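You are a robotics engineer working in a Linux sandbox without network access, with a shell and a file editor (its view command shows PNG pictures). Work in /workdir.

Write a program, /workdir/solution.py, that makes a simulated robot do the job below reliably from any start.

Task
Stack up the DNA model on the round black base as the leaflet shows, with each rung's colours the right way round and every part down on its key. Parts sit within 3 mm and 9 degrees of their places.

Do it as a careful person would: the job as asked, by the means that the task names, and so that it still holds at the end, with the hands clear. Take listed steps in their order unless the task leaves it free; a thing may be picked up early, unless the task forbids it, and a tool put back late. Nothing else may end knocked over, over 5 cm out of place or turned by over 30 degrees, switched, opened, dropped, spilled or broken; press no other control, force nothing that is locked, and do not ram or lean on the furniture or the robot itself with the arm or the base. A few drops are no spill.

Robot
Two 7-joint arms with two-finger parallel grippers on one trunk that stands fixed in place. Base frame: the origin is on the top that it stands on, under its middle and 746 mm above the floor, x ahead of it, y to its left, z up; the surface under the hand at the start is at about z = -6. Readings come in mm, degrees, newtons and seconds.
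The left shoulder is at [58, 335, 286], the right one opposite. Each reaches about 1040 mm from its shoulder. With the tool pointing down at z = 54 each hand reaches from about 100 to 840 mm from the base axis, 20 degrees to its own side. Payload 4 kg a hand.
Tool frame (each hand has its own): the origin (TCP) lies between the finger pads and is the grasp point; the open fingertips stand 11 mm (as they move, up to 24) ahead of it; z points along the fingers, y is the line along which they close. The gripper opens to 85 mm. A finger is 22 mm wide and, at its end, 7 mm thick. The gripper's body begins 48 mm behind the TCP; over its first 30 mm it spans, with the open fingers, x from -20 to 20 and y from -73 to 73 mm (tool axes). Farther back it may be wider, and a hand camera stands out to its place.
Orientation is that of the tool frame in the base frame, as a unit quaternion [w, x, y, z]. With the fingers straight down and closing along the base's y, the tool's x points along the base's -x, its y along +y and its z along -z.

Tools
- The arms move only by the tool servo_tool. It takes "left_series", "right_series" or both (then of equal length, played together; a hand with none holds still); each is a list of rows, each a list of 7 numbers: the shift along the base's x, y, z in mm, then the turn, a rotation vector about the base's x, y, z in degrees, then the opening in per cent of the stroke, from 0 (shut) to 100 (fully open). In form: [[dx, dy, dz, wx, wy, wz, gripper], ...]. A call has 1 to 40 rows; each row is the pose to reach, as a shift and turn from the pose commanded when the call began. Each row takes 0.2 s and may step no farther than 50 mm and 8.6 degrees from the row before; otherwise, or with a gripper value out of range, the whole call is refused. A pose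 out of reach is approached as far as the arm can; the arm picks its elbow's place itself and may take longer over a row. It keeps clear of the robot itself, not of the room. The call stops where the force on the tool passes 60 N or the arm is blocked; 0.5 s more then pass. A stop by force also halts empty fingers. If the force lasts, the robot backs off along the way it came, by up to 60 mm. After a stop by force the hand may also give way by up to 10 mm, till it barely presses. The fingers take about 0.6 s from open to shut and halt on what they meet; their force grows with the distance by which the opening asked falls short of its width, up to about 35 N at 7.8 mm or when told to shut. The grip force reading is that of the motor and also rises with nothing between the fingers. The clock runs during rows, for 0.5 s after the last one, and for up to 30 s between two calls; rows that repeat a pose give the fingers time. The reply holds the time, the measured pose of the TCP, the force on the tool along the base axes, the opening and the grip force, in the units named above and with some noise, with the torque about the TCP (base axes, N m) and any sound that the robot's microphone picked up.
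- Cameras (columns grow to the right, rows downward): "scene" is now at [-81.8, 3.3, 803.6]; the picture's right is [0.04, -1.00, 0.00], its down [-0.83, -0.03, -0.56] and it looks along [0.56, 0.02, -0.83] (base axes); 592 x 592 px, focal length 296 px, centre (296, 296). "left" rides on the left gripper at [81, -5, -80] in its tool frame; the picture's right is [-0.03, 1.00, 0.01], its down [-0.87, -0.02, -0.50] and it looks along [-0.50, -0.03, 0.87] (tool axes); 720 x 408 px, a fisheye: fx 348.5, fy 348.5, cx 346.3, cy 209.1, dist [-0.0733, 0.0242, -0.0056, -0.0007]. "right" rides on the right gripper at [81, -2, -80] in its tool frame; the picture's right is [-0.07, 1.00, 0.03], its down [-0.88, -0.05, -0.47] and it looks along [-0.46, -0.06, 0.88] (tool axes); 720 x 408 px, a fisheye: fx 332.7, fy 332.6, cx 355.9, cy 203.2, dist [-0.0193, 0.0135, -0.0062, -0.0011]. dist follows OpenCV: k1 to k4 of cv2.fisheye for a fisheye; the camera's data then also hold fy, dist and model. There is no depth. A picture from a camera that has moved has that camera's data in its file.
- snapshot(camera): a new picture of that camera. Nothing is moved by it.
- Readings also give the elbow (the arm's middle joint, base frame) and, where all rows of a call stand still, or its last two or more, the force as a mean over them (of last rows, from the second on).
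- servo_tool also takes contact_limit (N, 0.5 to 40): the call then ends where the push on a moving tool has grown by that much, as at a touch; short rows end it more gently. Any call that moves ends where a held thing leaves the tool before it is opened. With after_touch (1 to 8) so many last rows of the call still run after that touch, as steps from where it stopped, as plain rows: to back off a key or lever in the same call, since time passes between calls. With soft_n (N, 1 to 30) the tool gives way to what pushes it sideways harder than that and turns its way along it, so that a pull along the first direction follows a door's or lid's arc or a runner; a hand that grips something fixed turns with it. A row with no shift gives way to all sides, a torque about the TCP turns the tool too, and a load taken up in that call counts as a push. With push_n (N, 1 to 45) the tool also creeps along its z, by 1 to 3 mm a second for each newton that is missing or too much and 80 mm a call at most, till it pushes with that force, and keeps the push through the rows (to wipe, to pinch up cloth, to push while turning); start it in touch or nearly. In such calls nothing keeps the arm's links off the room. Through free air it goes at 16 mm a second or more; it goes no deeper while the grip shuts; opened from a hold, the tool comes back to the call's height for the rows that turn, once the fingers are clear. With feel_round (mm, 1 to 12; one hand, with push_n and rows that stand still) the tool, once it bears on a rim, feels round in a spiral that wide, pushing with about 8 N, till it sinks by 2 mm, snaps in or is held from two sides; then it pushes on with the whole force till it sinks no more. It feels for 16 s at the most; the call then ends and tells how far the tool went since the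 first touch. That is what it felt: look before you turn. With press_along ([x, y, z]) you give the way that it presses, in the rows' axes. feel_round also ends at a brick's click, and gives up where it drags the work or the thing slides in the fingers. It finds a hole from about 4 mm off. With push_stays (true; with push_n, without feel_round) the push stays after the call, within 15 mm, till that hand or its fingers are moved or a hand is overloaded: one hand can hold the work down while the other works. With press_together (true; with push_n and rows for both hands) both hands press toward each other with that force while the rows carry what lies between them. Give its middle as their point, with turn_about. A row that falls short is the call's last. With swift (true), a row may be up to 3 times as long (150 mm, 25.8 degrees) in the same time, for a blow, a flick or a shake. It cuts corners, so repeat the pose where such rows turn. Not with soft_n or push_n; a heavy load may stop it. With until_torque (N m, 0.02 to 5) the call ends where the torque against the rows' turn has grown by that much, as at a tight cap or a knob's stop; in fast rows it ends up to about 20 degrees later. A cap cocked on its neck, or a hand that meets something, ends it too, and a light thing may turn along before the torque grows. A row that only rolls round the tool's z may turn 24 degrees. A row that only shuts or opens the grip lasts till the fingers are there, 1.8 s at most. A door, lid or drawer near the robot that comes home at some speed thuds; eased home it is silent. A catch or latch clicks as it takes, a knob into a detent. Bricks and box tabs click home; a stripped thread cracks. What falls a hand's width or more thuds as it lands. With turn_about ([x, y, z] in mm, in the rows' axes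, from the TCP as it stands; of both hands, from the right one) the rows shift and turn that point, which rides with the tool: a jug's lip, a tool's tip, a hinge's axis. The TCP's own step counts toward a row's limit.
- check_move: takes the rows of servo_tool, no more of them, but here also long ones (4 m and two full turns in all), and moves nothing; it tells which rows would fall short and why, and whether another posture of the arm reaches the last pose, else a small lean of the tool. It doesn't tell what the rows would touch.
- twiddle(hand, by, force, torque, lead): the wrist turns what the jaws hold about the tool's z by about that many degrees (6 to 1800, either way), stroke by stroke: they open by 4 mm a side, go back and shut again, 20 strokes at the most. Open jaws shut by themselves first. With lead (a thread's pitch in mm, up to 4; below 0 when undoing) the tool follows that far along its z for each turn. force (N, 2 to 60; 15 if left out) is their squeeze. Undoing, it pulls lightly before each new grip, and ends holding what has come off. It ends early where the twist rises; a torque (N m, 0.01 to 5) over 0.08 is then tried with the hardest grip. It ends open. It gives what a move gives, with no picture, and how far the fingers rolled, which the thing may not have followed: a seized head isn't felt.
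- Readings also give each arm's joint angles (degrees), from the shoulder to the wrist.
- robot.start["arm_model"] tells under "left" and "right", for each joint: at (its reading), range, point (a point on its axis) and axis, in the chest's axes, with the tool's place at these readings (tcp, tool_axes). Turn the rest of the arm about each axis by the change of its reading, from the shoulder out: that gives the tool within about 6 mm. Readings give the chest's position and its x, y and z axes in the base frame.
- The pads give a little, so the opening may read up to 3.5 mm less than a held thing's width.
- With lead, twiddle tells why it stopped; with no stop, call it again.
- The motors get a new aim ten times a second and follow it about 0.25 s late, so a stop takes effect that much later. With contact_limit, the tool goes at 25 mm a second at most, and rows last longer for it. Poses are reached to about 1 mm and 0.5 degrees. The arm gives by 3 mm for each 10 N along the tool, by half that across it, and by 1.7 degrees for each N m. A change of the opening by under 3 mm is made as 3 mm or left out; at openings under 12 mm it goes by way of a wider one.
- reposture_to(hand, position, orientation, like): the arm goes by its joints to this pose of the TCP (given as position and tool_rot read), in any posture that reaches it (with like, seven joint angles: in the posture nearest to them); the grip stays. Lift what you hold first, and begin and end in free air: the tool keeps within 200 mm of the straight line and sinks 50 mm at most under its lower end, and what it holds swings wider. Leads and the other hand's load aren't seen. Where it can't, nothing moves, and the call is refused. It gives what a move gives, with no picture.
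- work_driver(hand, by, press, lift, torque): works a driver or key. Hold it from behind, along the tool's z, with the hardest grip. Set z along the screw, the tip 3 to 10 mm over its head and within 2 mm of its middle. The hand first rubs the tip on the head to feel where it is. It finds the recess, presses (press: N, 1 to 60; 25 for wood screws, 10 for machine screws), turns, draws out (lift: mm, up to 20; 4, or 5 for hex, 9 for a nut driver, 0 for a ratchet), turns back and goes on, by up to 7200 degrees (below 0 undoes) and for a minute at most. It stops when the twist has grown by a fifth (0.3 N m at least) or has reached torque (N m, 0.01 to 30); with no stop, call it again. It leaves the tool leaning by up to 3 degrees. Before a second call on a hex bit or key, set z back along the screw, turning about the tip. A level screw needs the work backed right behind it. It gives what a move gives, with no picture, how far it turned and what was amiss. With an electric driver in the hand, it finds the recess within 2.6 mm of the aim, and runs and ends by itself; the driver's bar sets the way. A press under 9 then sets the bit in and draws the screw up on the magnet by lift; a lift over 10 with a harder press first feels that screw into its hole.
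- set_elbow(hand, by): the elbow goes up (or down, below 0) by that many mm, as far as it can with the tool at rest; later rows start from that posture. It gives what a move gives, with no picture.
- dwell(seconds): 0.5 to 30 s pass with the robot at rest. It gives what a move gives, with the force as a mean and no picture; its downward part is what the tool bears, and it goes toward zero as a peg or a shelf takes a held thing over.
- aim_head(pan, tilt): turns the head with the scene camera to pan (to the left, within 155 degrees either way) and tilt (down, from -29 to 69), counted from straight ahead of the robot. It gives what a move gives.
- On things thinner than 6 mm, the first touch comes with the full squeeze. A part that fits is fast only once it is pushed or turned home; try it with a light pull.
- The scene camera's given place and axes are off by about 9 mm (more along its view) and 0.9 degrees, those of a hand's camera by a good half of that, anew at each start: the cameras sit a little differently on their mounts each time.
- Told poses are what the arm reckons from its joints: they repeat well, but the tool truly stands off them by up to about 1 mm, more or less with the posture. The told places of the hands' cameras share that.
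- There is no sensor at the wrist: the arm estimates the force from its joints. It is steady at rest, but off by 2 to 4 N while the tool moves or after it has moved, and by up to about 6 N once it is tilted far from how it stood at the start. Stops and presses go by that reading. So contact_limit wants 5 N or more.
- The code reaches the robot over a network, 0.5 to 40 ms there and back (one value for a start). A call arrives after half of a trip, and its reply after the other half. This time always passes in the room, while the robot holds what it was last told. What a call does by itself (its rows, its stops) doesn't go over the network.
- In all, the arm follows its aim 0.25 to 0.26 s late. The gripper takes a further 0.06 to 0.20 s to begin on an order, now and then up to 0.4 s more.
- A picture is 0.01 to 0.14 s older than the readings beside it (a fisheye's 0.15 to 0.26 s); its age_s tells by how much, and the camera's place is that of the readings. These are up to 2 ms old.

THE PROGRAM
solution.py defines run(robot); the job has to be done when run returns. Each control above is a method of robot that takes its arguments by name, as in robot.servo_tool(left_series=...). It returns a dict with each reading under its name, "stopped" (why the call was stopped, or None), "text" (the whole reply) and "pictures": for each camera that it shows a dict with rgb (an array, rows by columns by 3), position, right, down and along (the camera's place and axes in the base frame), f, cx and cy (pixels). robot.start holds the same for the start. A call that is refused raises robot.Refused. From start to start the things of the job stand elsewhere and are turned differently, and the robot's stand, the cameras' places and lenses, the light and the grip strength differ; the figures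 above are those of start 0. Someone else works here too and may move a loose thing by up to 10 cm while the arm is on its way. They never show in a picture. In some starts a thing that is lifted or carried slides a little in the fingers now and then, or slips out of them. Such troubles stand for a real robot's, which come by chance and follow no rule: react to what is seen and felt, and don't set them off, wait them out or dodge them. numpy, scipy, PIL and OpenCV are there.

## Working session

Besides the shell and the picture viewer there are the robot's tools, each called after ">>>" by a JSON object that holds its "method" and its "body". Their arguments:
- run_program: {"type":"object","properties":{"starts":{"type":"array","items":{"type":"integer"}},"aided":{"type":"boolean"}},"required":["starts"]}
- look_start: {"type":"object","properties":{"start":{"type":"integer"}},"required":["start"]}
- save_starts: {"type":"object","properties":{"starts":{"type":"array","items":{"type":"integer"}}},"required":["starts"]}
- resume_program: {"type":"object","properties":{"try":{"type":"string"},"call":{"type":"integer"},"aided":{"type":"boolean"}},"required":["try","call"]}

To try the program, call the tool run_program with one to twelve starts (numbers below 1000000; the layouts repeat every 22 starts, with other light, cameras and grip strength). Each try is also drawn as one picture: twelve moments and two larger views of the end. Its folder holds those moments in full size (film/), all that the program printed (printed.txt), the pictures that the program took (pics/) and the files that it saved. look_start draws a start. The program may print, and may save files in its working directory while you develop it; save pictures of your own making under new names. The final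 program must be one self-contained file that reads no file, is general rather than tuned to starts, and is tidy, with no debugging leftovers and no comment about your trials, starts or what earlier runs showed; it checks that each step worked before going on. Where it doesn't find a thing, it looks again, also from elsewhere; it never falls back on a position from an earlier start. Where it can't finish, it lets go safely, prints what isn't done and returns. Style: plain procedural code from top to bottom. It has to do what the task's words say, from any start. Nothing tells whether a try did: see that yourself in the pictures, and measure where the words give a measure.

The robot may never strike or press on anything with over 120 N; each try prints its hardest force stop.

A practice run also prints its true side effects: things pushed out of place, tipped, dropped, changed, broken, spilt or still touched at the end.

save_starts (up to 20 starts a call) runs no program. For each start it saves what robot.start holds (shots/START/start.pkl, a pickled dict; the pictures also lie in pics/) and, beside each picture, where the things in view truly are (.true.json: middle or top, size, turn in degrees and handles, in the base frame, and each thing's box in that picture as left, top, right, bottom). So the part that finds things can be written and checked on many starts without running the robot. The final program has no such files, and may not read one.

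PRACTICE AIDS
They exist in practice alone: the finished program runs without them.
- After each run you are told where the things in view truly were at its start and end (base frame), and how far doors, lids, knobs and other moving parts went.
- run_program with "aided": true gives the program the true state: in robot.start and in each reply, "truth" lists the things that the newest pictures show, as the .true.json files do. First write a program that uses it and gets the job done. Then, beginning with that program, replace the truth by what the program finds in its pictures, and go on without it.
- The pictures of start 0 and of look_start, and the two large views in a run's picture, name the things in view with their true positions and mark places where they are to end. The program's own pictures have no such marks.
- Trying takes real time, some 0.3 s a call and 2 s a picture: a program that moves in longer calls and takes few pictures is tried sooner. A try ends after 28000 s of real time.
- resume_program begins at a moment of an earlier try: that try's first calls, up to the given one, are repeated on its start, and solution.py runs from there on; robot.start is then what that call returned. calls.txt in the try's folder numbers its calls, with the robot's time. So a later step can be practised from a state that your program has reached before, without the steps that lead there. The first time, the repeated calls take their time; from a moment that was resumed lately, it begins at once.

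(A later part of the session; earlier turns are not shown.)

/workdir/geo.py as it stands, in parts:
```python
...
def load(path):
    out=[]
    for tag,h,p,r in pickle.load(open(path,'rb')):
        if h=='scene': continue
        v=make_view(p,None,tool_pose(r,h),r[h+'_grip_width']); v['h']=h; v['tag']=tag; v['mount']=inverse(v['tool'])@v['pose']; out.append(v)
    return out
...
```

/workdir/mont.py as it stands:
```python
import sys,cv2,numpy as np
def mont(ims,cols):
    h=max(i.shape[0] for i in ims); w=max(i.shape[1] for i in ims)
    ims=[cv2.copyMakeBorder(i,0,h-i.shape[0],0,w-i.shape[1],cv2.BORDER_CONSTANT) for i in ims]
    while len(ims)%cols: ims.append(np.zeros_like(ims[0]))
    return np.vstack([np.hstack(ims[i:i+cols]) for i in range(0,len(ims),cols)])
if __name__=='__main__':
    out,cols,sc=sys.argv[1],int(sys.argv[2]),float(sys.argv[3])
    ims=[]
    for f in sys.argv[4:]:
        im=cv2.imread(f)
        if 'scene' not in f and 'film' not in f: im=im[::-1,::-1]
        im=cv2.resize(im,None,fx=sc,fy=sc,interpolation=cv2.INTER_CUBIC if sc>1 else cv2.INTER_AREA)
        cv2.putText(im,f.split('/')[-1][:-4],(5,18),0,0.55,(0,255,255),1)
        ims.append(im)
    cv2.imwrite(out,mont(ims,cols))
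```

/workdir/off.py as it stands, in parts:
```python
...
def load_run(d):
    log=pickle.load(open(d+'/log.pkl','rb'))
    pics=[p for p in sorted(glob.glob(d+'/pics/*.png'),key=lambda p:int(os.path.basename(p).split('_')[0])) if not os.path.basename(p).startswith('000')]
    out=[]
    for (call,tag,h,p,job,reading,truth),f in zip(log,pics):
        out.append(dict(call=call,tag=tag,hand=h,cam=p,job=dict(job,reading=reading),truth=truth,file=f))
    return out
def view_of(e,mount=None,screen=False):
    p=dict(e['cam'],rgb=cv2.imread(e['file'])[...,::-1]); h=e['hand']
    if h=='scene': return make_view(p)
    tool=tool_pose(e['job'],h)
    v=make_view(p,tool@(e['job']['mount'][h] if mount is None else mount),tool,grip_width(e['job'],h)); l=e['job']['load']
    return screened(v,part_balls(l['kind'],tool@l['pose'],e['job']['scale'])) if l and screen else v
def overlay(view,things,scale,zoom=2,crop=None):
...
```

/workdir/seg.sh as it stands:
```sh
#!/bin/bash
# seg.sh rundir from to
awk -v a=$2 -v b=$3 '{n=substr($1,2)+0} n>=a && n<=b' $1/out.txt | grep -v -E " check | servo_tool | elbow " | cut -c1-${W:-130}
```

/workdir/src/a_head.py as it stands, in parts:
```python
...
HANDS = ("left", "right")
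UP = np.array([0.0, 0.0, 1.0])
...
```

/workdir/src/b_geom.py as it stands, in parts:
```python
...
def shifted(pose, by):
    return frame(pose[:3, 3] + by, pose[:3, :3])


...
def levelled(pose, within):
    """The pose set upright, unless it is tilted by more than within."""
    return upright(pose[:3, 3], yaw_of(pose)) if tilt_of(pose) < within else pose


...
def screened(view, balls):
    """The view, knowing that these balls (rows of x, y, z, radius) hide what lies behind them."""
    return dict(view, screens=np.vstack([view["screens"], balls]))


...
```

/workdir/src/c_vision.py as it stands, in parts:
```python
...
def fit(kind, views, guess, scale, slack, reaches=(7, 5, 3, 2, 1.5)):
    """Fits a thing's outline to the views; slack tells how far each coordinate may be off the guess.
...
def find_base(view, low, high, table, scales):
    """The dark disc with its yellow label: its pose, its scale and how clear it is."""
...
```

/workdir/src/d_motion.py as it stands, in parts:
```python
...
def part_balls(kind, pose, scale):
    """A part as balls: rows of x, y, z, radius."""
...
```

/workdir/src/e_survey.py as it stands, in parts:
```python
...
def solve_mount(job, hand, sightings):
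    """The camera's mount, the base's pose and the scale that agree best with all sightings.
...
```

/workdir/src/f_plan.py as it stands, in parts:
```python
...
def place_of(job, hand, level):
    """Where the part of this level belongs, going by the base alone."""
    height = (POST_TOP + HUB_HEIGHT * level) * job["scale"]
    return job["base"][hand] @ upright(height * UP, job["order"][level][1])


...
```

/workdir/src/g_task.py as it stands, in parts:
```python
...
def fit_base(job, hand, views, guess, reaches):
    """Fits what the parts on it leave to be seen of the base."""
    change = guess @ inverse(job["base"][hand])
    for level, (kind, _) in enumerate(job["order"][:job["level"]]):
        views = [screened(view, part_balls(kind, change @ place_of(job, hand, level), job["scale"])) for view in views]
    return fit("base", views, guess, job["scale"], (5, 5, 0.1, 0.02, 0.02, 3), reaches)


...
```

View /workdir/v/a.png

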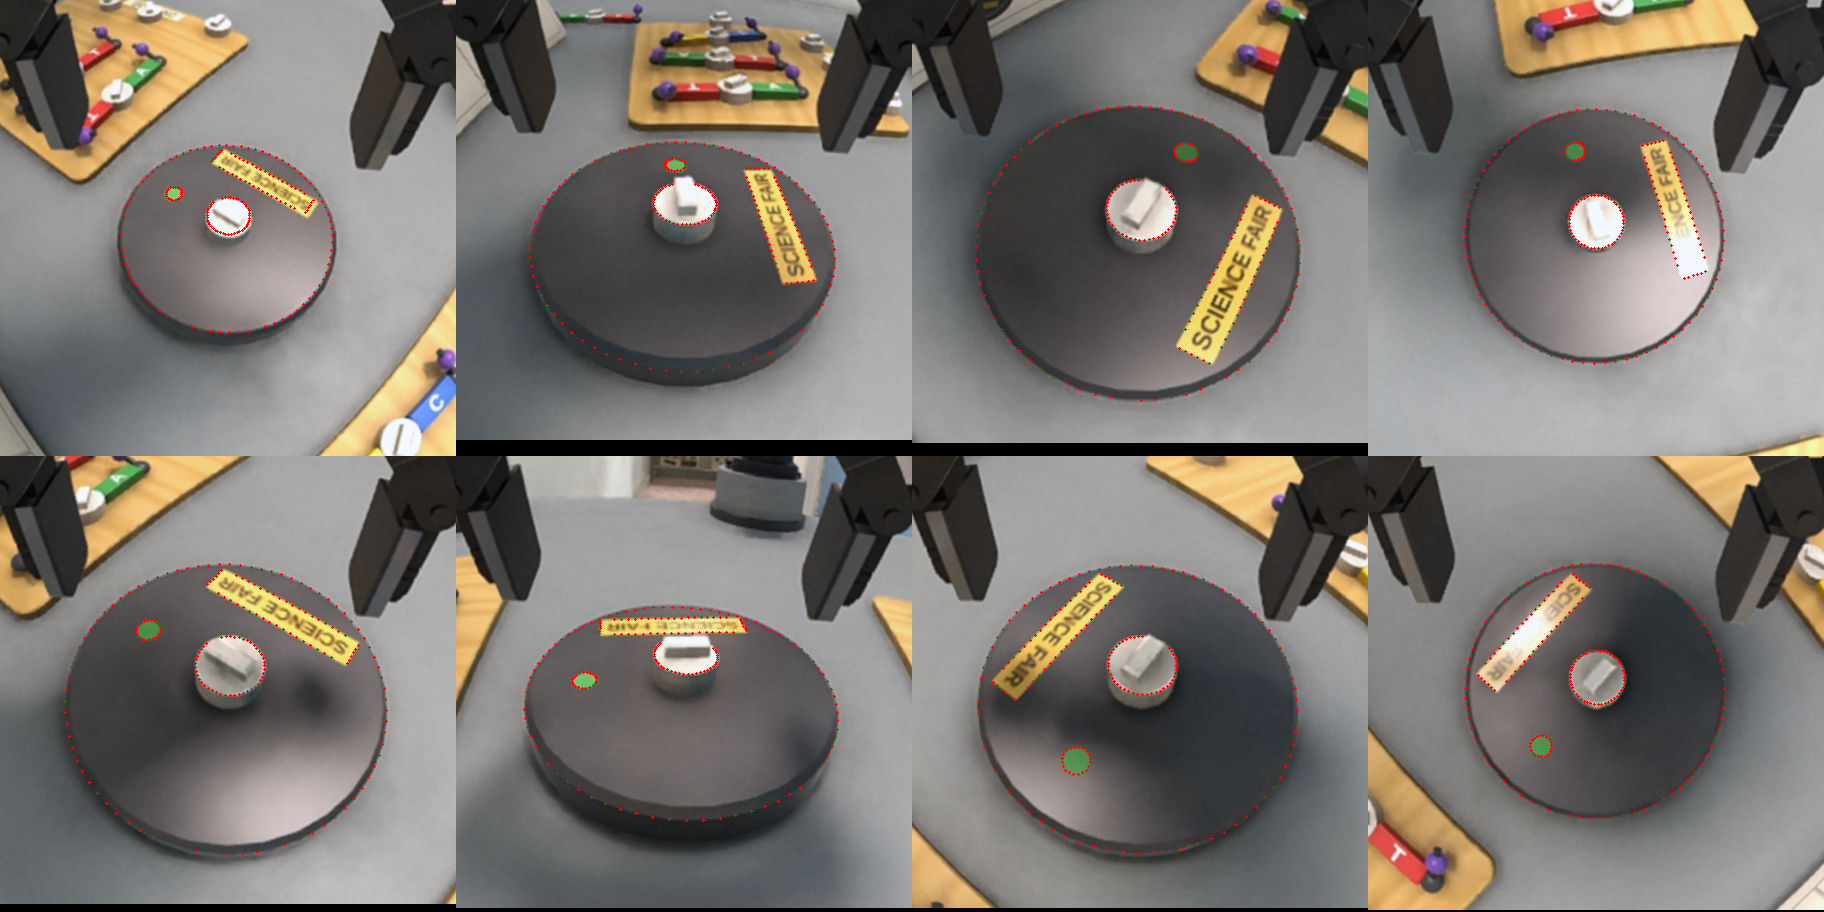

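```bash
cd /workdir && cat > t_c3.py <<'E'
from off import *
import sys
np.set_printoptions(suppress=True,linewidth=200)
rp=print
def print(*a): pass
for d in sys.argv[1:]:
  L=load_run(d)
  for h in HANDS:
    E=[e for e in L if 'calibrate' in e['tag'] and e['hand']==h][:8]
    S0=[];S1=[];sh=[]
    for e in E:
        v=view_of(e); job=e['job']
        guess,sc,_=find_base(v,job['middle']-190,job['middle']+190,job['table'],job['scale']*np.arange(0.88,1.13,0.03))
        pose,share=fit("base",[v],guess,job["scale"],(20,20,20,3,3,10),(16,12,8,5,3,2,1.5))
        S0.append((v,pose))
        ray=pose[:3,3]-v['pose'][:3,3]
        p2,s2=max((fit("base",[v],shifted(levelled(pose,90),k*ray),job['scale'],(20,20,20,1,1,10),(3,2,1.5,1.5)) for k in (-.04,-.02,0,.02,.04)),key=lambda f:f[1])
        S1.append((v,p2)); sh.append('%.2f>%.2f(%.1f)'%(share,s2,p2[2,3]-pose[2,3]))
    a=solve_mount(job,h,S0); b=solve_mount(job,h,S1)
    rp(d[5:],h[0],'%.4f %.2f z%.1f -> %.4f %.2f z%.1f'%(a[2],a[3],a[1][2,3],b[2],b[3],b[1][2,3]),' '.join(sh))
E
(python3 t_c3.py runs/013_start{10,18,3,11,19,2} > v/o1.txt &  python3 t_c3.py runs/013_start{4,6,7,12,13,16} > v/o2.txt; wait); cat v/o1.txt v/o2.txt
```

```text
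   mount left [  8.12  -4.01  -8.05  -0.03   0.05   0.1  273.75  28.59  -7.07 -43.07] 0.9643 0.58
   mount left [  8.11  -3.99  -8.03  -0.02   0.05   0.11 273.74  28.59  -7.08 -43.08] 0.9642 0.58
013_start10 l 0.9643 0.58 z-7.1 -> 0.9642 0.58 z-7.1 0.96>0.96(0.0) 0.89>0.89(-0.0) 0.94>0.94(-0.0) 1.00>1.00(-0.0) 0.94>0.95(-0.0) 0.97>0.97(0.0) 0.89>0.89(0.0) 0.97>0.98(0.0)
   mount right [ -0.62  -0.02   2.53   0.13   0.3    0.28 273.75  29.16  -7.83 -43.3 ] 0.9416 3.32
   mount right [  1.42   0.23  -1.13   0.14   0.19   0.24 273.8   29.19  -8.6  -43.29] 0.9686 0.57
013_start10 r 0.9416 3.32 z-7.8 -> 0.9686 0.57 z-8.6 0.68>0.95(5.8) 0.91>0.91(0.1) 0.92>0.93(-0.0) 1.00>1.00(0.0) 0.86>0.86(0.0) 0.93>0.93(0.0) 0.90>0.90(0.0) 0.93>0.93(0.0)
   mount left [  1.04  -0.46  -0.5   -0.2   -0.26   0.06 334.6  -39.39 -10.34 -74.43] 0.9905 0.42
   mount left [  1.04  -0.47  -0.5   -0.2   -0.27   0.06 334.59 -39.39 -10.33 -74.42] 0.9905 0.41
013_start18 l 0.9905 0.42 z-10.3 -> 0.9905 0.41 z-10.3 0.98>0.98(-0.0) 0.88>0.88(-0.0) 0.90>0.90(-0.0) 1.00>1.00(-0.0) 0.89>0.89(-0.0) 0.96>0.96(-0.0) 0.85>0.86(-0.0) 1.00>1.00(0.0)
   mount right [ -7.36  -2.92   8.78  -0.08   0.36   0.41 333.72 -38.84  -7.79 -74.52] 0.9043 2.82
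   mount right [ -0.8   -2.75  -1.47  -0.07   0.3    0.38 333.71 -38.74 -10.39 -74.51] 0.9857 0.31
013_start18 r 0.9043 2.82 z-7.8 -> 0.9857 0.31 z-10.4 0.81>0.95(7.0) 0.88>0.90(0.0) 0.96>0.96(0.0) 1.00>1.00(0.0) 0.95>0.96(0.0) 0.84>0.85(0.0) 0.94>0.95(-0.0) 0.95>0.95(0.0)
   mount left [   4.75    1.22  -10.41    0.09    0.54   -0.37  235.97  137.37   -3.04 -116.77] 0.9968 0.49
   mount left [   4.73    1.2   -10.41    0.09    0.54   -0.39  235.97  137.37   -3.01 -116.76] 0.9967 0.49
013_start3 l 0.9968 0.49 z-3.0 -> 0.9967 0.49 z-3.0 0.98>0.98(0.0) 0.90>0.90(0.0) 0.98>0.97(0.0) 1.00>1.00(0.0) 0.91>0.92(0.0) 0.94>0.94(0.0) 0.93>0.92(0.0) 0.99>0.99(-0.0)
   mount right [   1.86   -1.46   -0.34    0.04   -0.32    0.15  236.27  137.2    -2.99 -116.84] 0.9967 0.55
   mount right [   1.86   -1.45   -0.32    0.04   -0.32    0.15  236.27  137.2    -3.   -116.83] 0.9966 0.53
013_start3 r 0.9967 0.55 z-3.0 -> 0.9966 0.53 z-3.0 0.99>0.99(-0.0) 0.90>0.90(0.0) 0.96>0.97(0.0) 1.00>1.00(-0.0) 0.95>0.95(-0.0) 0.88>0.87(0.0) 0.95>0.95(-0.0) 1.00>1.00(-0.0)
   mount left [  5.07  -0.76  -0.05   0.23   0.14   0.12 223.41 109.07  -4.99 -86.79] 1.0227 0.45
   mount left [  5.06  -0.76  -0.06   0.24   0.14   0.11 223.41 109.07  -4.97 -86.78] 1.0227 0.44
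013_start11 l 1.0227 0.45 z-5.0 -> 1.0227 0.44 z-5.0 0.95>0.95(-0.0) 0.93>0.93(0.0) 0.98>0.98(-0.0) 1.00>1.00(0.0) 0.93>0.93(0.0) 0.82>0.82(-0.0) 0.91>0.92(-0.0) 0.98>0.98(-0.0)
   mount right [ -1.94   3.31  -3.14   0.02   0.    -0.11 223.49 109.81  -4.13 -86.65] 1.0163 0.42
   mount right [ -1.93   3.33  -3.14   0.03   0.    -0.09 223.49 109.81  -4.15 -86.66] 1.0164 0.42
013_start11 r 1.0163 0.42 z-4.1 -> 1.0164 0.42 z-4.1 0.99>0.99(-0.0) 0.87>0.87(0.0) 0.92>0.94(-0.0) 1.00>1.00(-0.0) 0.95>0.95(-0.0) 0.86>0.87(0.0) 0.91>0.91(0.0) 0.98>0.99(0.0)
   mount left [ -6.4  -14.46 -15.19  -1.46   0.73  -4.73 231.74 173.82  14.93 -80.71] 0.9908 70.53
   mount left [ -7.64 -15.38 -12.33  -2.02   0.45  -5.57 231.29 173.43  18.17 -81.28] 0.9878 93.64
013_start19 l 0.9908 70.53 z14.9 -> 0.9878 93.64 z18.2 0.94>0.96(0.1) 0.93>0.93(0.0) 0.90>0.91(-0.0) 0.55>0.56(0.2) 0.92>0.92(-0.0) 0.84>0.84(0.0) 0.93>0.92(0.0) 0.99>0.99(0.0)
   mount right [ -3.15   1.46  -4.1    0.18  -0.45   0.23 236.43 170.66  -7.58 -86.79] 1.0642 0.44
   mount right [ -3.19   1.48  -4.08   0.19  -0.44   0.24 236.43 170.66  -7.55 -86.8 ] 1.0638 0.45
013_start19 r 1.0642 0.44 z-7.6 -> 1.0638 0.45 z-7.5 0.96>0.96(-0.1) 0.90>0.91(-0.0) 0.94>0.94(-0.0) 0.98>0.99(-0.0) 0.87>0.87(-0.1) 0.81>0.81(-0.0) 0.93>0.93(-0.0) 0.90>0.94(-0.0)
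   mount left [   4.88   -1.38    1.82    0.29    0.46   -0.14  253.02   73.36   -7.92 -127.73] 1.0079 0.4
   mount left [   4.97   -1.37    2.01    0.29    0.44   -0.14  253.     73.34   -8.09 -127.73] 1.0081 0.41
013_start2 l 1.0079 0.40 z-7.9 -> 1.0081 0.41 z-8.1 0.96>0.97(-0.0) 0.85>0.87(0.1) 0.91>0.92(0.0) 1.00>1.00(0.0) 0.81>0.83(-0.0) 0.89>0.89(0.0) 0.87>0.86(0.1) 0.94>0.92(0.0)
   mount right [  -2.79    1.82   10.16   -0.48    0.47   -0.14  253.17   73.56   -7.34 -127.47] 1.0068 0.49
   mount right [  -2.81    1.84   10.17   -0.48    0.47   -0.13  253.17   73.55   -7.34 -127.48] 1.0067 0.5
013_start2 r 1.0068 0.49 z-7.3 -> 1.0067 0.50 z-7.3 0.97>0.97(0.0) 0.87>0.87(0.1) 0.94>0.95(0.0) 1.00>1.00(0.0) 0.84>0.85(0.0) 0.91>0.91(0.0) 0.87>0.87(0.0) 0.91>0.91(0.0)
   mount left [ -2.86  -0.99   6.04   0.16   0.06  -0.28 248.78  28.93  -3.71 -92.78] 0.988 0.34
   mount left [ -2.87  -0.98   6.06   0.16   0.06  -0.27 248.79  28.93  -3.71 -92.79] 0.9879 0.34
013_start4 l 0.9880 0.34 z-3.7 -> 0.9879 0.34 z-3.7 0.97>0.98(0.0) 0.91>0.91(0.0) 0.97>0.97(0.0) 1.00>1.00(-0.0) 0.97>0.98(-0.0) 0.87>0.87(0.0) 0.90>0.89(-0.0) 1.00>1.00(0.0)
   mount right [ -3.32  -4.45   5.33   0.33  -0.07   0.24 248.82  29.62  -3.25 -92.61] 0.9865 0.32
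   mount right [ -3.31  -4.45   5.35   0.33  -0.07   0.24 248.82  29.62  -3.26 -92.62] 0.9865 0.32
013_start4 r 0.9865 0.32 z-3.2 -> 0.9865 0.32 z-3.3 0.98>0.98(-0.0) 0.89>0.90(0.0) 0.96>0.95(-0.0) 1.00>1.00(-0.0) 0.95>0.96(0.0) 0.82>0.83(0.0) 0.95>0.95(-0.0) 0.98>0.98(-0.0)
   mount left [ -2.54  -1.81   2.49  -0.43   0.15   0.01 241.31 126.08  -6.65 -94.49] 1.0667 0.36
   mount left [ -2.53  -1.79   2.52  -0.43   0.14   0.02 241.31 126.08  -6.66 -94.5 ] 1.0667 0.36
013_start6 l 1.0667 0.36 z-6.6 -> 1.0667 0.36 z-6.7 0.98>0.98(0.0) 0.92>0.92(0.0) 0.92>0.94(0.0) 1.00>1.00(0.0) 0.90>0.90(0.0) 0.84>0.83(-0.0) 0.87>0.87(0.0) 0.99>0.99(0.0)
   mount right [ -2.62  -3.3    3.88   0.82   0.38   0.34 240.56 125.88  -6.15 -94.48] 1.0644 0.39
   mount right [ -2.62  -3.29   3.92   0.82   0.37   0.34 240.56 125.87  -6.16 -94.48] 1.0643 0.39
013_start6 r 1.0644 0.39 z-6.2 -> 1.0643 0.39 z-6.2 0.97>0.97(0.1) 0.91>0.91(0.0) 0.95>0.94(0.0) 0.99>0.99(0.0) 0.89>0.90(0.0) 0.81>0.78(0.0) 0.90>0.91(0.0) 0.92>0.92(-0.0)
   mount left [   2.98   -1.37   -4.35   -0.25    0.58    0.2   241.98   74.34   -0.3  -111.89] 0.9405 0.3
   mount left [   2.98   -1.38   -4.36   -0.25    0.58    0.2   241.98   74.34   -0.29 -111.89] 0.9405 0.3
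013_start7 l 0.9405 0.30 z-0.3 -> 0.9405 0.30 z-0.3 0.94>0.94(0.0) 0.91>0.91(0.0) 0.97>0.97(-0.0) 1.00>1.00(0.0) 0.90>0.91(0.0) 0.87>0.87(0.0) 0.93>0.93(0.0) 0.99>0.99(0.0)
   mount right [   1.46    0.08   -5.65   -0.01    0.27    0.03  241.84   73.51   -0.15 -111.64] 0.9415 0.5
   mount right [   1.44    0.08   -5.63   -0.01    0.27    0.03  241.84   73.5    -0.16 -111.64] 0.9414 0.5
013_start7 r 0.9415 0.50 z-0.2 -> 0.9414 0.50 z-0.2 0.94>0.94(0.0) 0.91>0.92(0.1) 0.96>0.96(-0.0) 1.00>1.00(0.0) 0.89>0.89(0.0) 0.86>0.85(0.0) 0.95>0.95(0.0) 0.98>0.98(0.0)
   mount left [  -9.05    1.6     1.24    0.37   -0.1     0.    295.21    0.61   -0.78 -132.41] 0.9566 0.35
   mount left [  -9.02    1.59    1.24    0.37   -0.11   -0.    295.21    0.61   -0.79 -132.41] 0.9567 0.35
013_start12 l 0.9566 0.35 z-0.8 -> 0.9567 0.35 z-0.8 0.97>0.97(-0.0) 0.92>0.92(0.0) 0.96>0.97(-0.0) 0.97>0.97(-0.0) 0.89>0.89(-0.0) 0.84>0.84(0.0) 0.92>0.92(-0.0) 0.99>0.99(-0.0)
   mount right [  -7.43   -4.2     4.33   -0.03    0.22    0.68  297.24   -1.78   -0.31 -132.73] 0.9556 0.94
   mount right [  -7.44   -4.2     4.35   -0.02    0.22    0.67  297.23   -1.78   -0.3  -132.72] 0.9554 0.94
013_start12 r 0.9556 0.94 z-0.3 -> 0.9554 0.94 z-0.3 0.95>0.95(-0.0) 0.89>0.89(0.1) 0.94>0.94(0.0) 0.99>0.99(0.0) 0.83>0.84(0.0) 0.91>0.91(0.0) 0.90>0.91(-0.0) 0.92>0.93(0.0)
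   mount left [ -1.55   0.89  -0.16   0.    -0.17   1.17 253.98  30.74  -4.63 -93.93] 1.0341 0.39
   mount left [ -1.55   0.9   -0.18   0.    -0.17   1.17 253.98  30.74  -4.62 -93.92] 1.0341 0.4
013_start13 l 1.0341 0.39 z-4.6 -> 1.0341 0.40 z-4.6 0.99>0.99(-0.0) 0.92>0.93(-0.0) 0.92>0.94(-0.0) 0.99>1.00(0.0) 0.86>0.86(-0.1) 0.87>0.87(0.0) 0.89>0.89(-0.0) 0.90>0.89(0.0)
   mount right [ -7.44   1.17   4.99   0.08   0.18  -0.03 254.49  30.66  -4.59 -93.59] 1.0376 0.33
   mount right [ -7.44   1.16   4.97   0.08   0.18  -0.03 254.49  30.66  -4.57 -93.59] 1.0377 0.32
013_start13 r 1.0376 0.33 z-4.6 -> 1.0377 0.32 z-4.6 0.98>0.98(-0.0) 0.92>0.93(0.0) 0.95>0.96(0.0) 1.00>1.00(0.0) 0.89>0.89(0.0) 0.83>0.83(0.0) 0.91>0.91(0.0) 0.94>0.94(0.0)
   mount left [  -3.19   -2.33    4.32    0.53    0.21    0.02  219.3    43.17   -6.07 -108.07] 1.0479 0.37
   mount left [  -3.18   -2.34    4.27    0.54    0.21    0.02  219.3    43.17   -6.04 -108.07] 1.0479 0.36
013_start16 l 1.0479 0.37 z-6.1 -> 1.0479 0.36 z-6.0 0.94>0.94(0.0) 0.91>0.91(-0.0) 0.95>0.95(0.0) 0.96>0.96(0.0) 0.84>0.86(-0.0) 0.75>0.76(-0.0) 0.87>0.89(0.0) 0.93>0.93(0.0)
   mount right [  -1.49    0.83   -4.69    0.03   -0.37   -0.07  219.37   43.12   -5.92 -108.06] 1.0519 0.36
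   mount right [  -1.48    0.82   -4.68    0.03   -0.37   -0.08  219.37   43.12   -5.93 -108.05] 1.0519 0.36
013_start16 r 1.0519 0.36 z-5.9 -> 1.0519 0.36 z-5.9 0.97>0.98(-0.0) 0.91>0.91(0.0) 0.97>0.97(-0.0) 1.00>1.00(-0.0) 0.91>0.91(-0.0) 0.87>0.87(0.0) 0.94>0.94(-0.0) 0.99>0.99(-0.0)
```

```bash
cd /workdir && ./seg.sh runs/013_start11 405 416 | cut -c1-260; ./seg.sh runs/013_start2 362 372 | cut -c1-260; python3 - <<'E'
import pickle
L=pickle.load(open('runs/013_start13/log.pkl','rb'))
print(L[-1][6][:2])
E
```

```text
@409   sits [ 0.67 -0.57  0.05 -0.   -0.44  1.35] 0.69
@409 LEVEL 13 spacer 639.0
@412    ! right [ 12.4 -21.3  14.4  -0.9  -0.3  -4.1] None [63.6, 62.7, -37.7, 50.7, 26.4, 66.9, 40.5]
@414    ! right [ 12.1 -13.6   8.9  -0.1  -0.   -0.7] None [63.8, 64.2, -38.1, 48.7, 26.3, 67.3, 44.7]
@366   sits [ 0.48  0.52  0.05  0.73 -0.25 -1.46] 0.8
@366 LEVEL 11 spacer 545.4
@368    ! right [ 13.8 -81.7  33.2  -3.8   1.4 -13.2] None [66.6, 54.9, -23.9, 59.2, 17.9, 61.4, 4.7]
@370    ! right [  9.6 -19.7   8.   -0.8   0.4  -1.8] None [69.4, 64.1, -25.8, 44.3, 19.9, 64.6, 17.2]
[{'name': 'green and red rung', 'centre': [255.0, 32.0, 119.0], 'size': [120.0, 50.0, 21.0], 'yaw': -130.0, 'tilt': 0, 'foot_top_z': [109.0, 130.0]}, {'name': 'helix spacer', 'centre': [254.0, 31.0, 45.0], 'size': [26.0, 26.0, 17.0], 'yaw': 122.0, 'tilt': 0, 'foot_top_z': [37.0, 54.0]}]
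```

```bash
cd /workdir && cat > acc.py <<'E'
# acc.py rundirs: true offset of each stacked part from the base's axis, from the last snapshots (aided runs)
import sys,pickle,numpy as np
for d in sys.argv[1:]:
    L=pickle.load(open(d+'/log.pkl','rb'))
    base=None; parts={}
    for e in L:
        for t in e[6] or []:
            if t['name']=='helix base': base=t
    for e in L[-6:]:
        for t in e[6] or []:
            if ('rung' in t['name'] or 'spacer' in t['name']) and np.hypot(*(np.array(t['centre'][:2])-base['centre'][:2]))<8: parts[round(t['centre'][2])]=t
    o=[]; k=0
    for z in sorted(parts):
        t=parts[z]; dx,dy=np.array(t['centre'][:2])-base['centre'][:2]
        o.append('%s%d,%d/%d'%('' if 'rung' in t['name'] else 's',dx,dy,(t['yaw']-base['yaw']+18)%36-18))
    print(d[5:],' '.join(o))
E
python3 acc.py runs/013_start{3,11,19,2,4,6,7,12,13,16} runs/012_*; grep -n "^41[0-6] \|^40[89] " runs/013_start11/calls.txt | cut -c1-200; python3 - <<'E'
import pickle,numpy as np
for d,c in(('runs/013_start11',409),('runs/013_start2',366)):
    L=pickle.load(open(d+'/log.pkl','rb'))
    e=[e for e in L if e[0]<=c][-1]; r=e[5]; print(e[0],e[2],r['left_position'],r['left_elbow'],r['left_joint angles'],r['right_position'],r['right_joint angles'],e[4]['parked'],e[4]['alcove'])
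    print([(p['kind'],p['pose'][:3,3].round().tolist()) for p in e[4]['parts']])
    e=[e for e in L if e[0]>c][0]; print([(f[:3,3].round(),f[:3,0].round(2),f[:3,2].round(2),p) for f,p in e[4]['failures']])
E
```

```text
013_start3 0,0/0 s0,1/0 0,0/0 s0,0/0 0,0/0 s1,-1/0 1,-1/0 s1,0/1 0,0/1 s0,0/1 0,0/0 s0,1/0 0,1/0 s0,1/0 1,0/2
013_start11 1,0/0 s1,0/1 1,0/1 s1,0/1 1,0/0 s0,0/0 0,0/0 s0,0/0 0,1/-1 s0,0/0 1,0/0 s0,0/0 0,0/1 s0,0/0 1,0/0
013_start19 0,0/0 s0,1/1 0,0/1 s0,0/1 0,0/1 s0,0/2 0,0/2 s1,0/2 0,0/2 s0,0/2 0,0/2 s0,0/2 0,0/2 s1,0/2 0,0/1
013_start2 0,0/0 s1,0/1 1,0/2 s0,0/3 0,0/3 s0,0/2 1,0/1 s1,1/1 0,0/0 s1,0/0 1,0/1 s0,0/1 0,0/1 s0,0/1 0,0/0
013_start4 0,0/1 s0,0/1 0,0/1 s0,0/2 0,0/2 s0,0/1 0,0/0 s0,0/0 0,0/0 s0,0/0 0,0/1 s0,1/1 0,0/1 s1,1/1 1,1/1
013_start6 0,0/2 s0,0/2 0,0/2 s0,0/2 0,0/1 s0,0/0 0,0/-1 s0,0/-1 0,0/-1 s0,0/0 0,0/-1 s1,0/-1 1,0/-1 s1,0/0 1,0/0
013_start7 0,-1/0 s0,0/1 0,0/2 s0,0/3 0,0/3 s0,0/2 0,0/0 s0,0/0 0,0/0 s0,0/0 0,0/1 s-1,0/0 -1,0/0 s-1,0/0 -1,0/0
013_start12 0,0/0 s0,0/0 1,-1/-1 s1,0/-1 1,-1/0 s0,-1/0 0,-1/1 s0,0/0 0,0/-2 s0,-1/-2 0,-1/-2 s0,-1/-4 0,-1/-6 s0,-2/-7 1,-2/-7
013_start13 0,0/0 s0,0/0 0,0/-1 s1,0/0 0,0/0 s0,0/0 1,0/1 s0,0/1 1,1/0 s1,0/0 1,0/0 s1,0/0 2,0/0 s2,0/1 2,0/2
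013_start16 0,0/1 s0,1/0 0,0/0 s0,0/0 0,0/0 s0,0/0 0,0/0 s0,0/0 0,0/-1 s0,1/-1 0,1/-1 s0,1/-1 0,0/-2 s1,0/-2 1,0/-1
012_start1 -1,0/0 s-1,0/0 -1,0/0 s-1,0/0 -1,0/1 s-1,0/1 0,0/1 s-1,0/0 0,0/0 s0,1/1 0,1/1 s-1,0/1 0,0/1 s0,0/1 0,0/0
012_start11 1,0/1 s1,0/1 0,0/0 s0,0/0 0,-1/0 s1,-1/-1 1,-1/0 s1,0/0 1,0/0 s1,0/0 1,0/0 s1,0/1 1,0/1 s1,0/1 1,-1/1
012_start14 0,0/0 s0,0/0 0,0/0 s0,0/0 0,1/0 s0,1/0 0,1/0 s0,1/-1 0,1/-1 s0,1/0 -1,1/0 s0,1/2 0,1/2 s0,0/1 0,0/1
012_start15 0,0/2 s0,0/2 0,0/1 s0,0/1 -1,-1/1 s-1,-1/1 -1,-1/1 s0,-1/1 0,-1/1 s0,0/1 0,0/1 s0,0/1 -1,0/2 s-1,0/2 -1,0/1
012_start17 0,0/1 s0,0/2 1,0/2 s1,0/1 1,-1/0 s0,0/1 0,0/1 s0,0/0 1,-1/1 s1,0/1 0,0/1 s1,0/2 1,0/2 s1,-1/3 1,-1/3
012_start19 0,0/0 s-1,0/-1 -1,0/-1 s0,0/-1 0,0/-1 s0,0/-1 -1,0/0 s0,0/-1 0,0/-1 s0,0/-1 0,0/-1 s0,0/1 0,0/2 s0,0/2 1,0/2
012_start2 0,0/0 s1,0/1 0,-1/1 s0,0/1 0,0/1 s0,0/1 1,0/0 s1,1/0 0,1/0 s0,1/0 0,1/0 s0,1/0 0,1/0 s0,1/0 0,1/0
012_start21 0,1/0 s0,1/0 0,1/1 s0,0/1 0,0/1 s0,0/0 0,1/0 s0,1/0 0,1/1 s0,1/1 0,0/2 s0,1/2 0,0/2 s0,0/2 0,0/1
012_start3 0,0/0 s0,0/1 0,0/1 s1,0/0 0,0/0 s1,0/-1 0,-1/-1 s0,-1/0 0,0/0 s0,0/0 0,0/1 s1,0/1 1,0/1 s1,-1/1 1,-1/1
012_start5 -1,0/0 s0,0/0 0,0/0 s0,0/0 0,0/0 s-1,0/1 -1,0/1 s-1,0/1 -1,0/1 s-1,0/1 -1,0/1 s0,1/1 0,1/1 s1,1/1 1,1/0
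012_start8 0,-1/0 s0,0/0 0,-1/0 s0,-1/0 0,-1/0 s0,0/0 0,0/0 s-1,0/0 -1,0/0 s-1,0/-1 0,0/-1 s0,0/-1 0,0/-2 s0,0/0 -1,0/1
012_start9 -1,1/0 s0,1/0 0,0/0 s0,0/1 0,0/0 s-1,0/0 -1,0/1 s0,0/1 0,0/1 s0,0/1 0,0/1 s1,0/0 1,0/0 s0,0/0 0,0/0
408:408 639.0 s servo_tool
409:409 639.0 s snapshot
410:410 643.6 s servo_tool
411:411 643.7 s check_move
412:412 650.6 s servo_tool
413:413 652.1 s servo_tool
414:414 653.5 s servo_tool
415:415 656.4 s servo_tool
416:416 656.4 s snapshot
409 left [247.8, 127.5, 229.2] [72.1, 329.1, 705.9] [32.6, 1.7, -14.7, 120.5, 0.6, 57.7, 5.6] [558.0, -321.9, 566.0] [-1.1, 12.5, -2.2, 49.1, 0.0, 93.4, 0.7] {'right'} 108.0
[('blue', [247.0, -270.0, 1.0]), ('spacer', [176.0, 393.0, 6.0])]
[(array([178., 391.,  33.]), array([-0.69,  0.69,  0.21]), array([-0.15,  0.15, -0.98]), 120)]
366 right [558.1, 334.6, 565.3] [154.0, 306.0, 695.2] [18.1, 12.8, 29.5, 49.8, -10.2, 94.1, 6.2] [228.8, 92.4, 204.5] [56.3, 26.5, -17.1, 93.3, 8.5, 61.4, -21.2] {'left'} 76.0
[('blue', [284.0, 333.0, -0.0]), ('green', [264.0, -177.0, 1.0]), ('spacer', [206.0, 415.0, 1.0]), ('spacer', [151.0, -296.0, -7.0])]
[(array([269., 254.,  26.]), array([-0.95,  0.3 ,  0.  ]), array([ 0.,  0., -1.]), 120), (array([206., 412.,  28.]), array([-0.26,  0.94,  0.21]), array([-0.06,  0.2 , -0.98]), 120)]
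```

```bash
cd /workdir && ./seg.sh runs/013_start12 255 502 | grep -v "check\|grip\|elbow" | cut -c1-110; python3 - <<'E'
import pickle,numpy as np
L=pickle.load(open('runs/013_start12/log.pkl','rb'))
last=None
for e in L:
    b=[t for t in e[6] or [] if t['name']=='helix base']
    if b and e[4]['base']:
        s=(b[0]['centre'][:2],b[0]['yaw'])
        if s!=last: print(e[0],s)
        last=s; lc=e[0]
print(lc)
for e in L[::8]:
    if len(e[4]['base'])==2: print(e[0],[(b[:2,3].round(1).tolist(),round(np.degrees(np.arctan2(b[1,0],b[0,0])),1)) for b in e[4]['base'].values()])
E
```

```text
@255   lower (0, 0, 4) False True -0.6 off 0.3 0.1
@262   sits [0.23 0.09 0.14 0.07 0.15 0.85] 0.82
@262 LEVEL 8 green 399.7
@268   loose green right [260.2 273.7   7.6] -17.0 tilt 1.3 0.8
@269   plan right True False 16 lean 0
@277   hand [-0.45  0.3  -0.26 -0.16] 0.74 23.8
@277   base [-0.18 -0.45 -0.01 -0.58] 0.44
@277   top spacer [ 0.05 -0.08 -0.03  2.46] 0.73
@280   lower (0, 0, 4) False True -0.7 off -0.0 -0.1
@287   sits [ 0.59  0.12  0.52  0.22 -0.58 -2.2 ] 0.86
@287 LEVEL 9 spacer 441.4
@292   loose spacer right [368.4 153.9   9.4] 69.9 tilt 0.5 0.89
@293   plan right True False 2 lean 0
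@301   hand [-0.67  0.34  0.43  0.01] 0.6 23.8
@301   base [ 0.52 -0.06 -0.01  0.74] 0.8
@301   top green [-0.36 -0.16 -0.05 -0.24] 0.8
@304   lower (0, 0, 4) False True -0.7 off -0.0 0.1
@311   sits [ 0.2  -0.35  0.07  0.05  0.22  0.3 ] 0.78
@311 LEVEL 10 blue 471.0
@317   loose blue right [261.1 224.9   8.9] -14.7 tilt 1.0 0.79
@318   plan right True False 8 lean 0
@326   hand [ 0.26  0.43  0.47 -0.18] 0.69 23.8
@326   base [-0.56  1.07  0.   -0.28] 0.84
@326   top spacer [ 0.29 -0.88 -0.02  1.9 ] 0.63
@329   lower (0, 0, 4) False True -1.1 off 0.1 0.2
@336   sits [ 0.07  2.21  0.33  0.61 -0.28 -1.57] 0.89
@336 LEVEL 11 spacer 507.0
@342   loose spacer left [428.3 225.9  -0.3] -49.9 tilt 1.8 0.81
@343   plan left True False 2 lean 0
@346   WIDTH 0.0 23.9
@352   inspect left [ 0.72 -1.34 -0.01  0.33] 0.82
@352   sits [  0.19   0.97  -0.46  -1.06  -1.07 -42.56] 0.37
@352   sits [-0.09  1.4  -0.42 -0.05  0.2   0.18] 0.94
@369    survey 0 4 False
@369 LEVEL 11 spacer 556.1
@375   loose spacer left [506.1 233.3  -0.5] -55.0 tilt 1.0 0.84
@376   plan left True False 2 lean 0
@384   hand [-0.19 -0.46  0.58  0.  ] 0.6 23.8
@384   base [-0.09  0.5  -0.01 -0.13] 0.88
@384   top blue [ 0.    1.27 -0.28  0.24] 0.85
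@387   lower (0, 0, 4) False True -1.0 off 0.4 -0.6
@394   sits [ 0.06 -1.   -0.5   0.05  0.08  0.17] 0.77
@394 LEVEL 12 green 595.5
@399   loose green left [ 279.3 -367.6    4.8] 79.2 tilt 3.9 0.83
@400   plan left False False 149 lean 12
@406   laid [ 0.2  0.1  0.5 -0.2 -0.3 -0.1] [ 265. -271.    8.]
@408 LEVEL 12 green 624.4
@413   loose green left [ 266.  -271.2    8.5] 134.9 tilt 1.3 0.95
@414   plan left True False 0 lean 0
@422   hand [ 0.51  0.09  0.69 -0.04] 0.68 23.8
@422   base [-0.76 -0.2  -0.   -0.99] 0.84
@422   top spacer [ 0.6  -0.01  0.02  1.25] 0.66
@425   lower (0, 0, 4) False True -0.5 off 0.5 -0.0
@432   sits [-0.06 -0.24 -0.7  -0.28 -0.3  -1.26] 0.8
@432 LEVEL 13 spacer 654.1
@437   loose spacer left [ 205.5 -356.4   -0.4] 73.1 tilt 7.0 0.84
@438   plan left True False 34 lean 12
@446   hand [ 0.05  0.07  0.34 -0.01] 0.75 23.8
@446   base [-0.14 -0.39  0.   -2.02] 0.85
@446   top green [ 0.67  0.13 -0.07  1.88] 0.67
@449   lower (0, 0, 4) False True 2.1 off 0.8 0.3
@451   lower (0, 0, 4) True True -1.9 off 0.7 -0.0
@458   sits [-0.16 -1.07  0.36  0.19  0.02 -5.08] 0.81
@458 LEVEL 14 blue 691.8
@463   loose blue left [357.5 372.2   6.5] 42.2 tilt 11.0 0.86
@464   plan left False False 112 lean 0
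@470   laid [ 0.7  0.4  1.   0.   0.  -0. ] [465. 329.   0.]
@472 LEVEL 14 blue 726.1
@478   loose blue left [464.6 329.5   0.5] -90.3 tilt 1.7 0.88
@479   plan left True False 7 lean 0
@487   hand [ 0.03  0.08  0.15 -0.88] 0.66 23.8
@487   base [ 1.1   0.36  0.   -2.02] 0.84
@487   top spacer [-0.15 -1.61  0.1  -3.87] 0.57
@490   lower (0, 0, 4) False True -1.2 off 0.5 0.4
@497   sits [ 0.23 -0.16 -0.13 -0.45 -0.28  2.32] 0.82
@501   inspect left [-0.22 -0.51 -0.   -1.65] 0.66
@501   sits [ 0.62 -1.66 -0.44 -0.35 -0.24  0.07] 0.81
@502 The model is complete.
32 ([295.0, 1.0], -132.0)
501
67 [([295.2, 0.6], np.float64(-132.4)), ([297.2, -1.8], np.float64(-132.7))]
96 [([295.6, 0.8], np.float64(-132.3)), ([297.6, -1.6], np.float64(-132.6))]
129 [([294.7, 0.6], np.float64(-132.5)), ([296.7, -1.8], np.float64(-132.8))]
163 [([295.7, 0.6], np.float64(-132.5)), ([297.7, -1.8], np.float64(-132.8))]
192 [([294.7, 0.8], np.float64(-132.5)), ([296.7, -1.6], np.float64(-132.8))]
226 [([295.6, 0.8], np.float64(-132.6)), ([297.6, -1.6], np.float64(-132.9))]
260 [([295.2, 0.9], np.float64(-132.7)), ([297.2, -1.5], np.float64(-133.0))]
290 [([295.1, 0.5], np.float64(-133.2)), ([297.1, -1.9], np.float64(-133.6))]
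324 [([295.6, 0.4], np.float64(-132.5)), ([297.6, -2.0], np.float64(-132.8))]
354 [([295.7, 0.2], np.float64(-132.4)), ([297.8, -2.2], np.float64(-132.8))]
373 [([295.7, 0.2], np.float64(-132.4)), ([297.8, -2.2], np.float64(-132.8))]
411 [([295.6, 0.7], np.float64(-132.6)), ([297.7, -1.7], np.float64(-132.9))]
444 [([294.9, 0.5], np.float64(-133.6)), ([296.9, -2.0], np.float64(-133.9))]
485 [([294.7, 0.1], np.float64(-135.6)), ([296.6, -2.4], np.float64(-135.9))]
```

```bash
cd /workdir && cat > show4.py <<'E'
# show4.py run:call ... : base fit in the stereo pair ending at that call (red = as calibrated, magenta = fit)
from off import *
import sys
ims=[]
for a in sys.argv[1:]:
    d,c=a.split(':'); L=load_run('runs/'+d); i=[k for k,e in enumerate(L) if e['call']==int(c)][0]
    job=L[i]['job']; h=L[i]['hand']; V=[view_of(e,screen=True) for e in L[i-1:i+1]]
    b0=[e for e in L if len(e['job']['base'])==2][0]['job']['base'][h]
    p,s=fit_base(job,h,V,job['base'][h],(6,4,2.5,1.5))
    for v in V:
        for level,(kind,_) in enumerate(job['order'][:job['level']]): v=screened(v,part_balls(kind,place_of(job,h,level),job['scale']))
        ims.append(overlay(v,[('base',b0),('base',p)],job['scale'],2,(p[:3,3]+15*UP,115)))
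cv2.imwrite('v/a.png',mont(ims,4))
E
python3 show4.py 013_start12:446 013_start12:487 013_start13:301 013_start13:$(grep " base" runs/013_start13/out.txt | tail -2 | head -1 | cut -d' ' -f1 | tr -d @) 2>&1 | tail -3; ./seg.sh runs/013_start13 195 460 | grep -v "check\|grip\|elbow\|loose\|plan" | cut -c1-110
```

```text
@205   hand [-0.32 -0.12  0.14  0.  ] 0.61 25.5
@205   base [ 0.32 -0.91 -0.02 -0.21] 0.77
@205   top blue [-0.78  0.91 -0.04 -0.07] 0.72
@208   lower (0, 0, 4) False True -0.3 off 0.2 0.1
@215   sits [ 1.37 -1.89  0.59  0.14  0.17 -0.78] 0.62
@215 LEVEL 6 green 331.7
@229   hand [ 0.16  0.12 -0.13  0.14] 0.68 25.5
@229   base [-0.63 -0.45 -0.02 -0.09] 0.79
@229   top spacer [ 0.29 -0.67  0.15 -1.54] 0.58
@232   lower (0, 0, 4) False True -0.6 off -0.2 -0.3
@239   sits [-0.15 -0.03 -0.06 -0.38  0.33  1.3 ] 0.77
@239 LEVEL 7 spacer 365.3
@253   hand [-0.73  0.05  0.1   0.  ] 0.56 25.5
@253   base [0.44 0.44 0.02 0.19] 0.76
@253   top green [ 0.59 -1.08  0.1  -0.4 ] 0.67
@256   lower (0, 0, 4) False True -0.0 off -0.1 0.3
@263   sits [-0.41  0.87  0.68  0.31  0.13 -0.57] 0.68
@263 LEVEL 8 green 399.1
@277   hand [-0.18  0.01  0.33  0.08] 0.72 25.5
@277   base [-0.29 -0.11 -0.01  0.05] 0.84
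@277   top spacer [0.34 0.75 0.19 0.3 ] 0.58
@280   lower (0, 0, 4) False True -0.5 off 0.3 0.2
@287   sits [-0.77 -0.88 -0.64 -0.48  0.08 -0.07] 0.74
@287 LEVEL 9 spacer 432.4
@301   hand [-0.03  0.77  0.84  0.  ] 0.53 25.5
@301   base [ 0.27  1.2  -0.02 -0.01] 0.52
@301   top green [-0.35 -0.43 -0.12  0.24] 0.79
@304   lower (0, 0, 4) False True -0.9 off 0.0 0.2
@311   sits [1.26 1.05 0.59 0.06 0.04 0.49] 0.55
@311 LEVEL 10 blue 465.8
@326   hand [-0.47  0.33 -0.86 -0.36] 0.6 25.5
@326   base [-0.36 -0.02  0.   -0.29] 0.88
@326   top spacer [0.27 1.33 0.16 0.61] 0.68
@329   lower (0, 0, 4) False True 0.3 off 0.1 0.0
@336   sits [-0.19 -1.26 -0.95  0.25 -0.02 -0.58] 0.78
@336 LEVEL 11 spacer 505.4
@351   hand [-0.24 -0.16 -0.36 -0.  ] 0.72 25.5
@351   base [ 1.04 -0.75  0.   -0.14] 0.78
@351   top blue [-0.77  0.24  0.02 -0.03] 0.82
@354   lower (0, 0, 4) False True -0.4 off -0.2 0.1
@361   sits [ 1.5  -0.35  0.23 -0.03  0.11 -0.73] 0.74
@361 LEVEL 12 green 541.5
@373   laid [ 0.4 -0.1  0.7  0.   0.   0. ] [ 390. -316.   -5.]
@375 LEVEL 12 green 568.8
@389   hand [-0.32 -0.28  0.63 -0.21] 0.68 25.5
@389   base [-1.69  0.51  0.01 -0.03] 0.88
@389   top spacer [ 1.4   0.28  0.2  -0.65] 0.75
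@392   lower (0, 0, 4) False True -1.5 off 0.1 -0.1
@399   sits [-1.89  0.24 -0.34  0.42  0.46  0.77] 0.81
@399 LEVEL 13 spacer 598.7
@414   hand [ 0.62  0.5  -0.57  0.01] 0.65 25.5
@414   base [ 1.12 -0.76 -0.02  0.49] 0.75
@414   top green [-0.34 -0.16 -0.31 -0.24] 0.83
@417   lower (0, 0, 4) False True -1.2 off -0.0 -0.0
@424   sits [ 2.46 -0.54  0.05  0.09  0.24 -0.02] 0.69
@424 LEVEL 14 blue 639.2
@438   hand [-0.03 -0.19  0.17  0.44] 0.61 25.5
@438   base [-0.02  0.87 -0.    1.33] 0.77
@438   top spacer [ 1.92 -1.15 -0.1  -2.8 ] 0.69
@441   lower (0, 0, 4) False True -1.6 off -0.0 0.3
@448   sits [ 0.44  0.3  -0.32  0.05 -0.74  2.2 ] 0.81
@452   inspect left [ 0.51 -1.4  -0.    3.8 ] 0.87
@452   sits [ 1.1   0.63 -2.16  0.17  0.15 -4.08] 0.74
@453 The model is complete.
```

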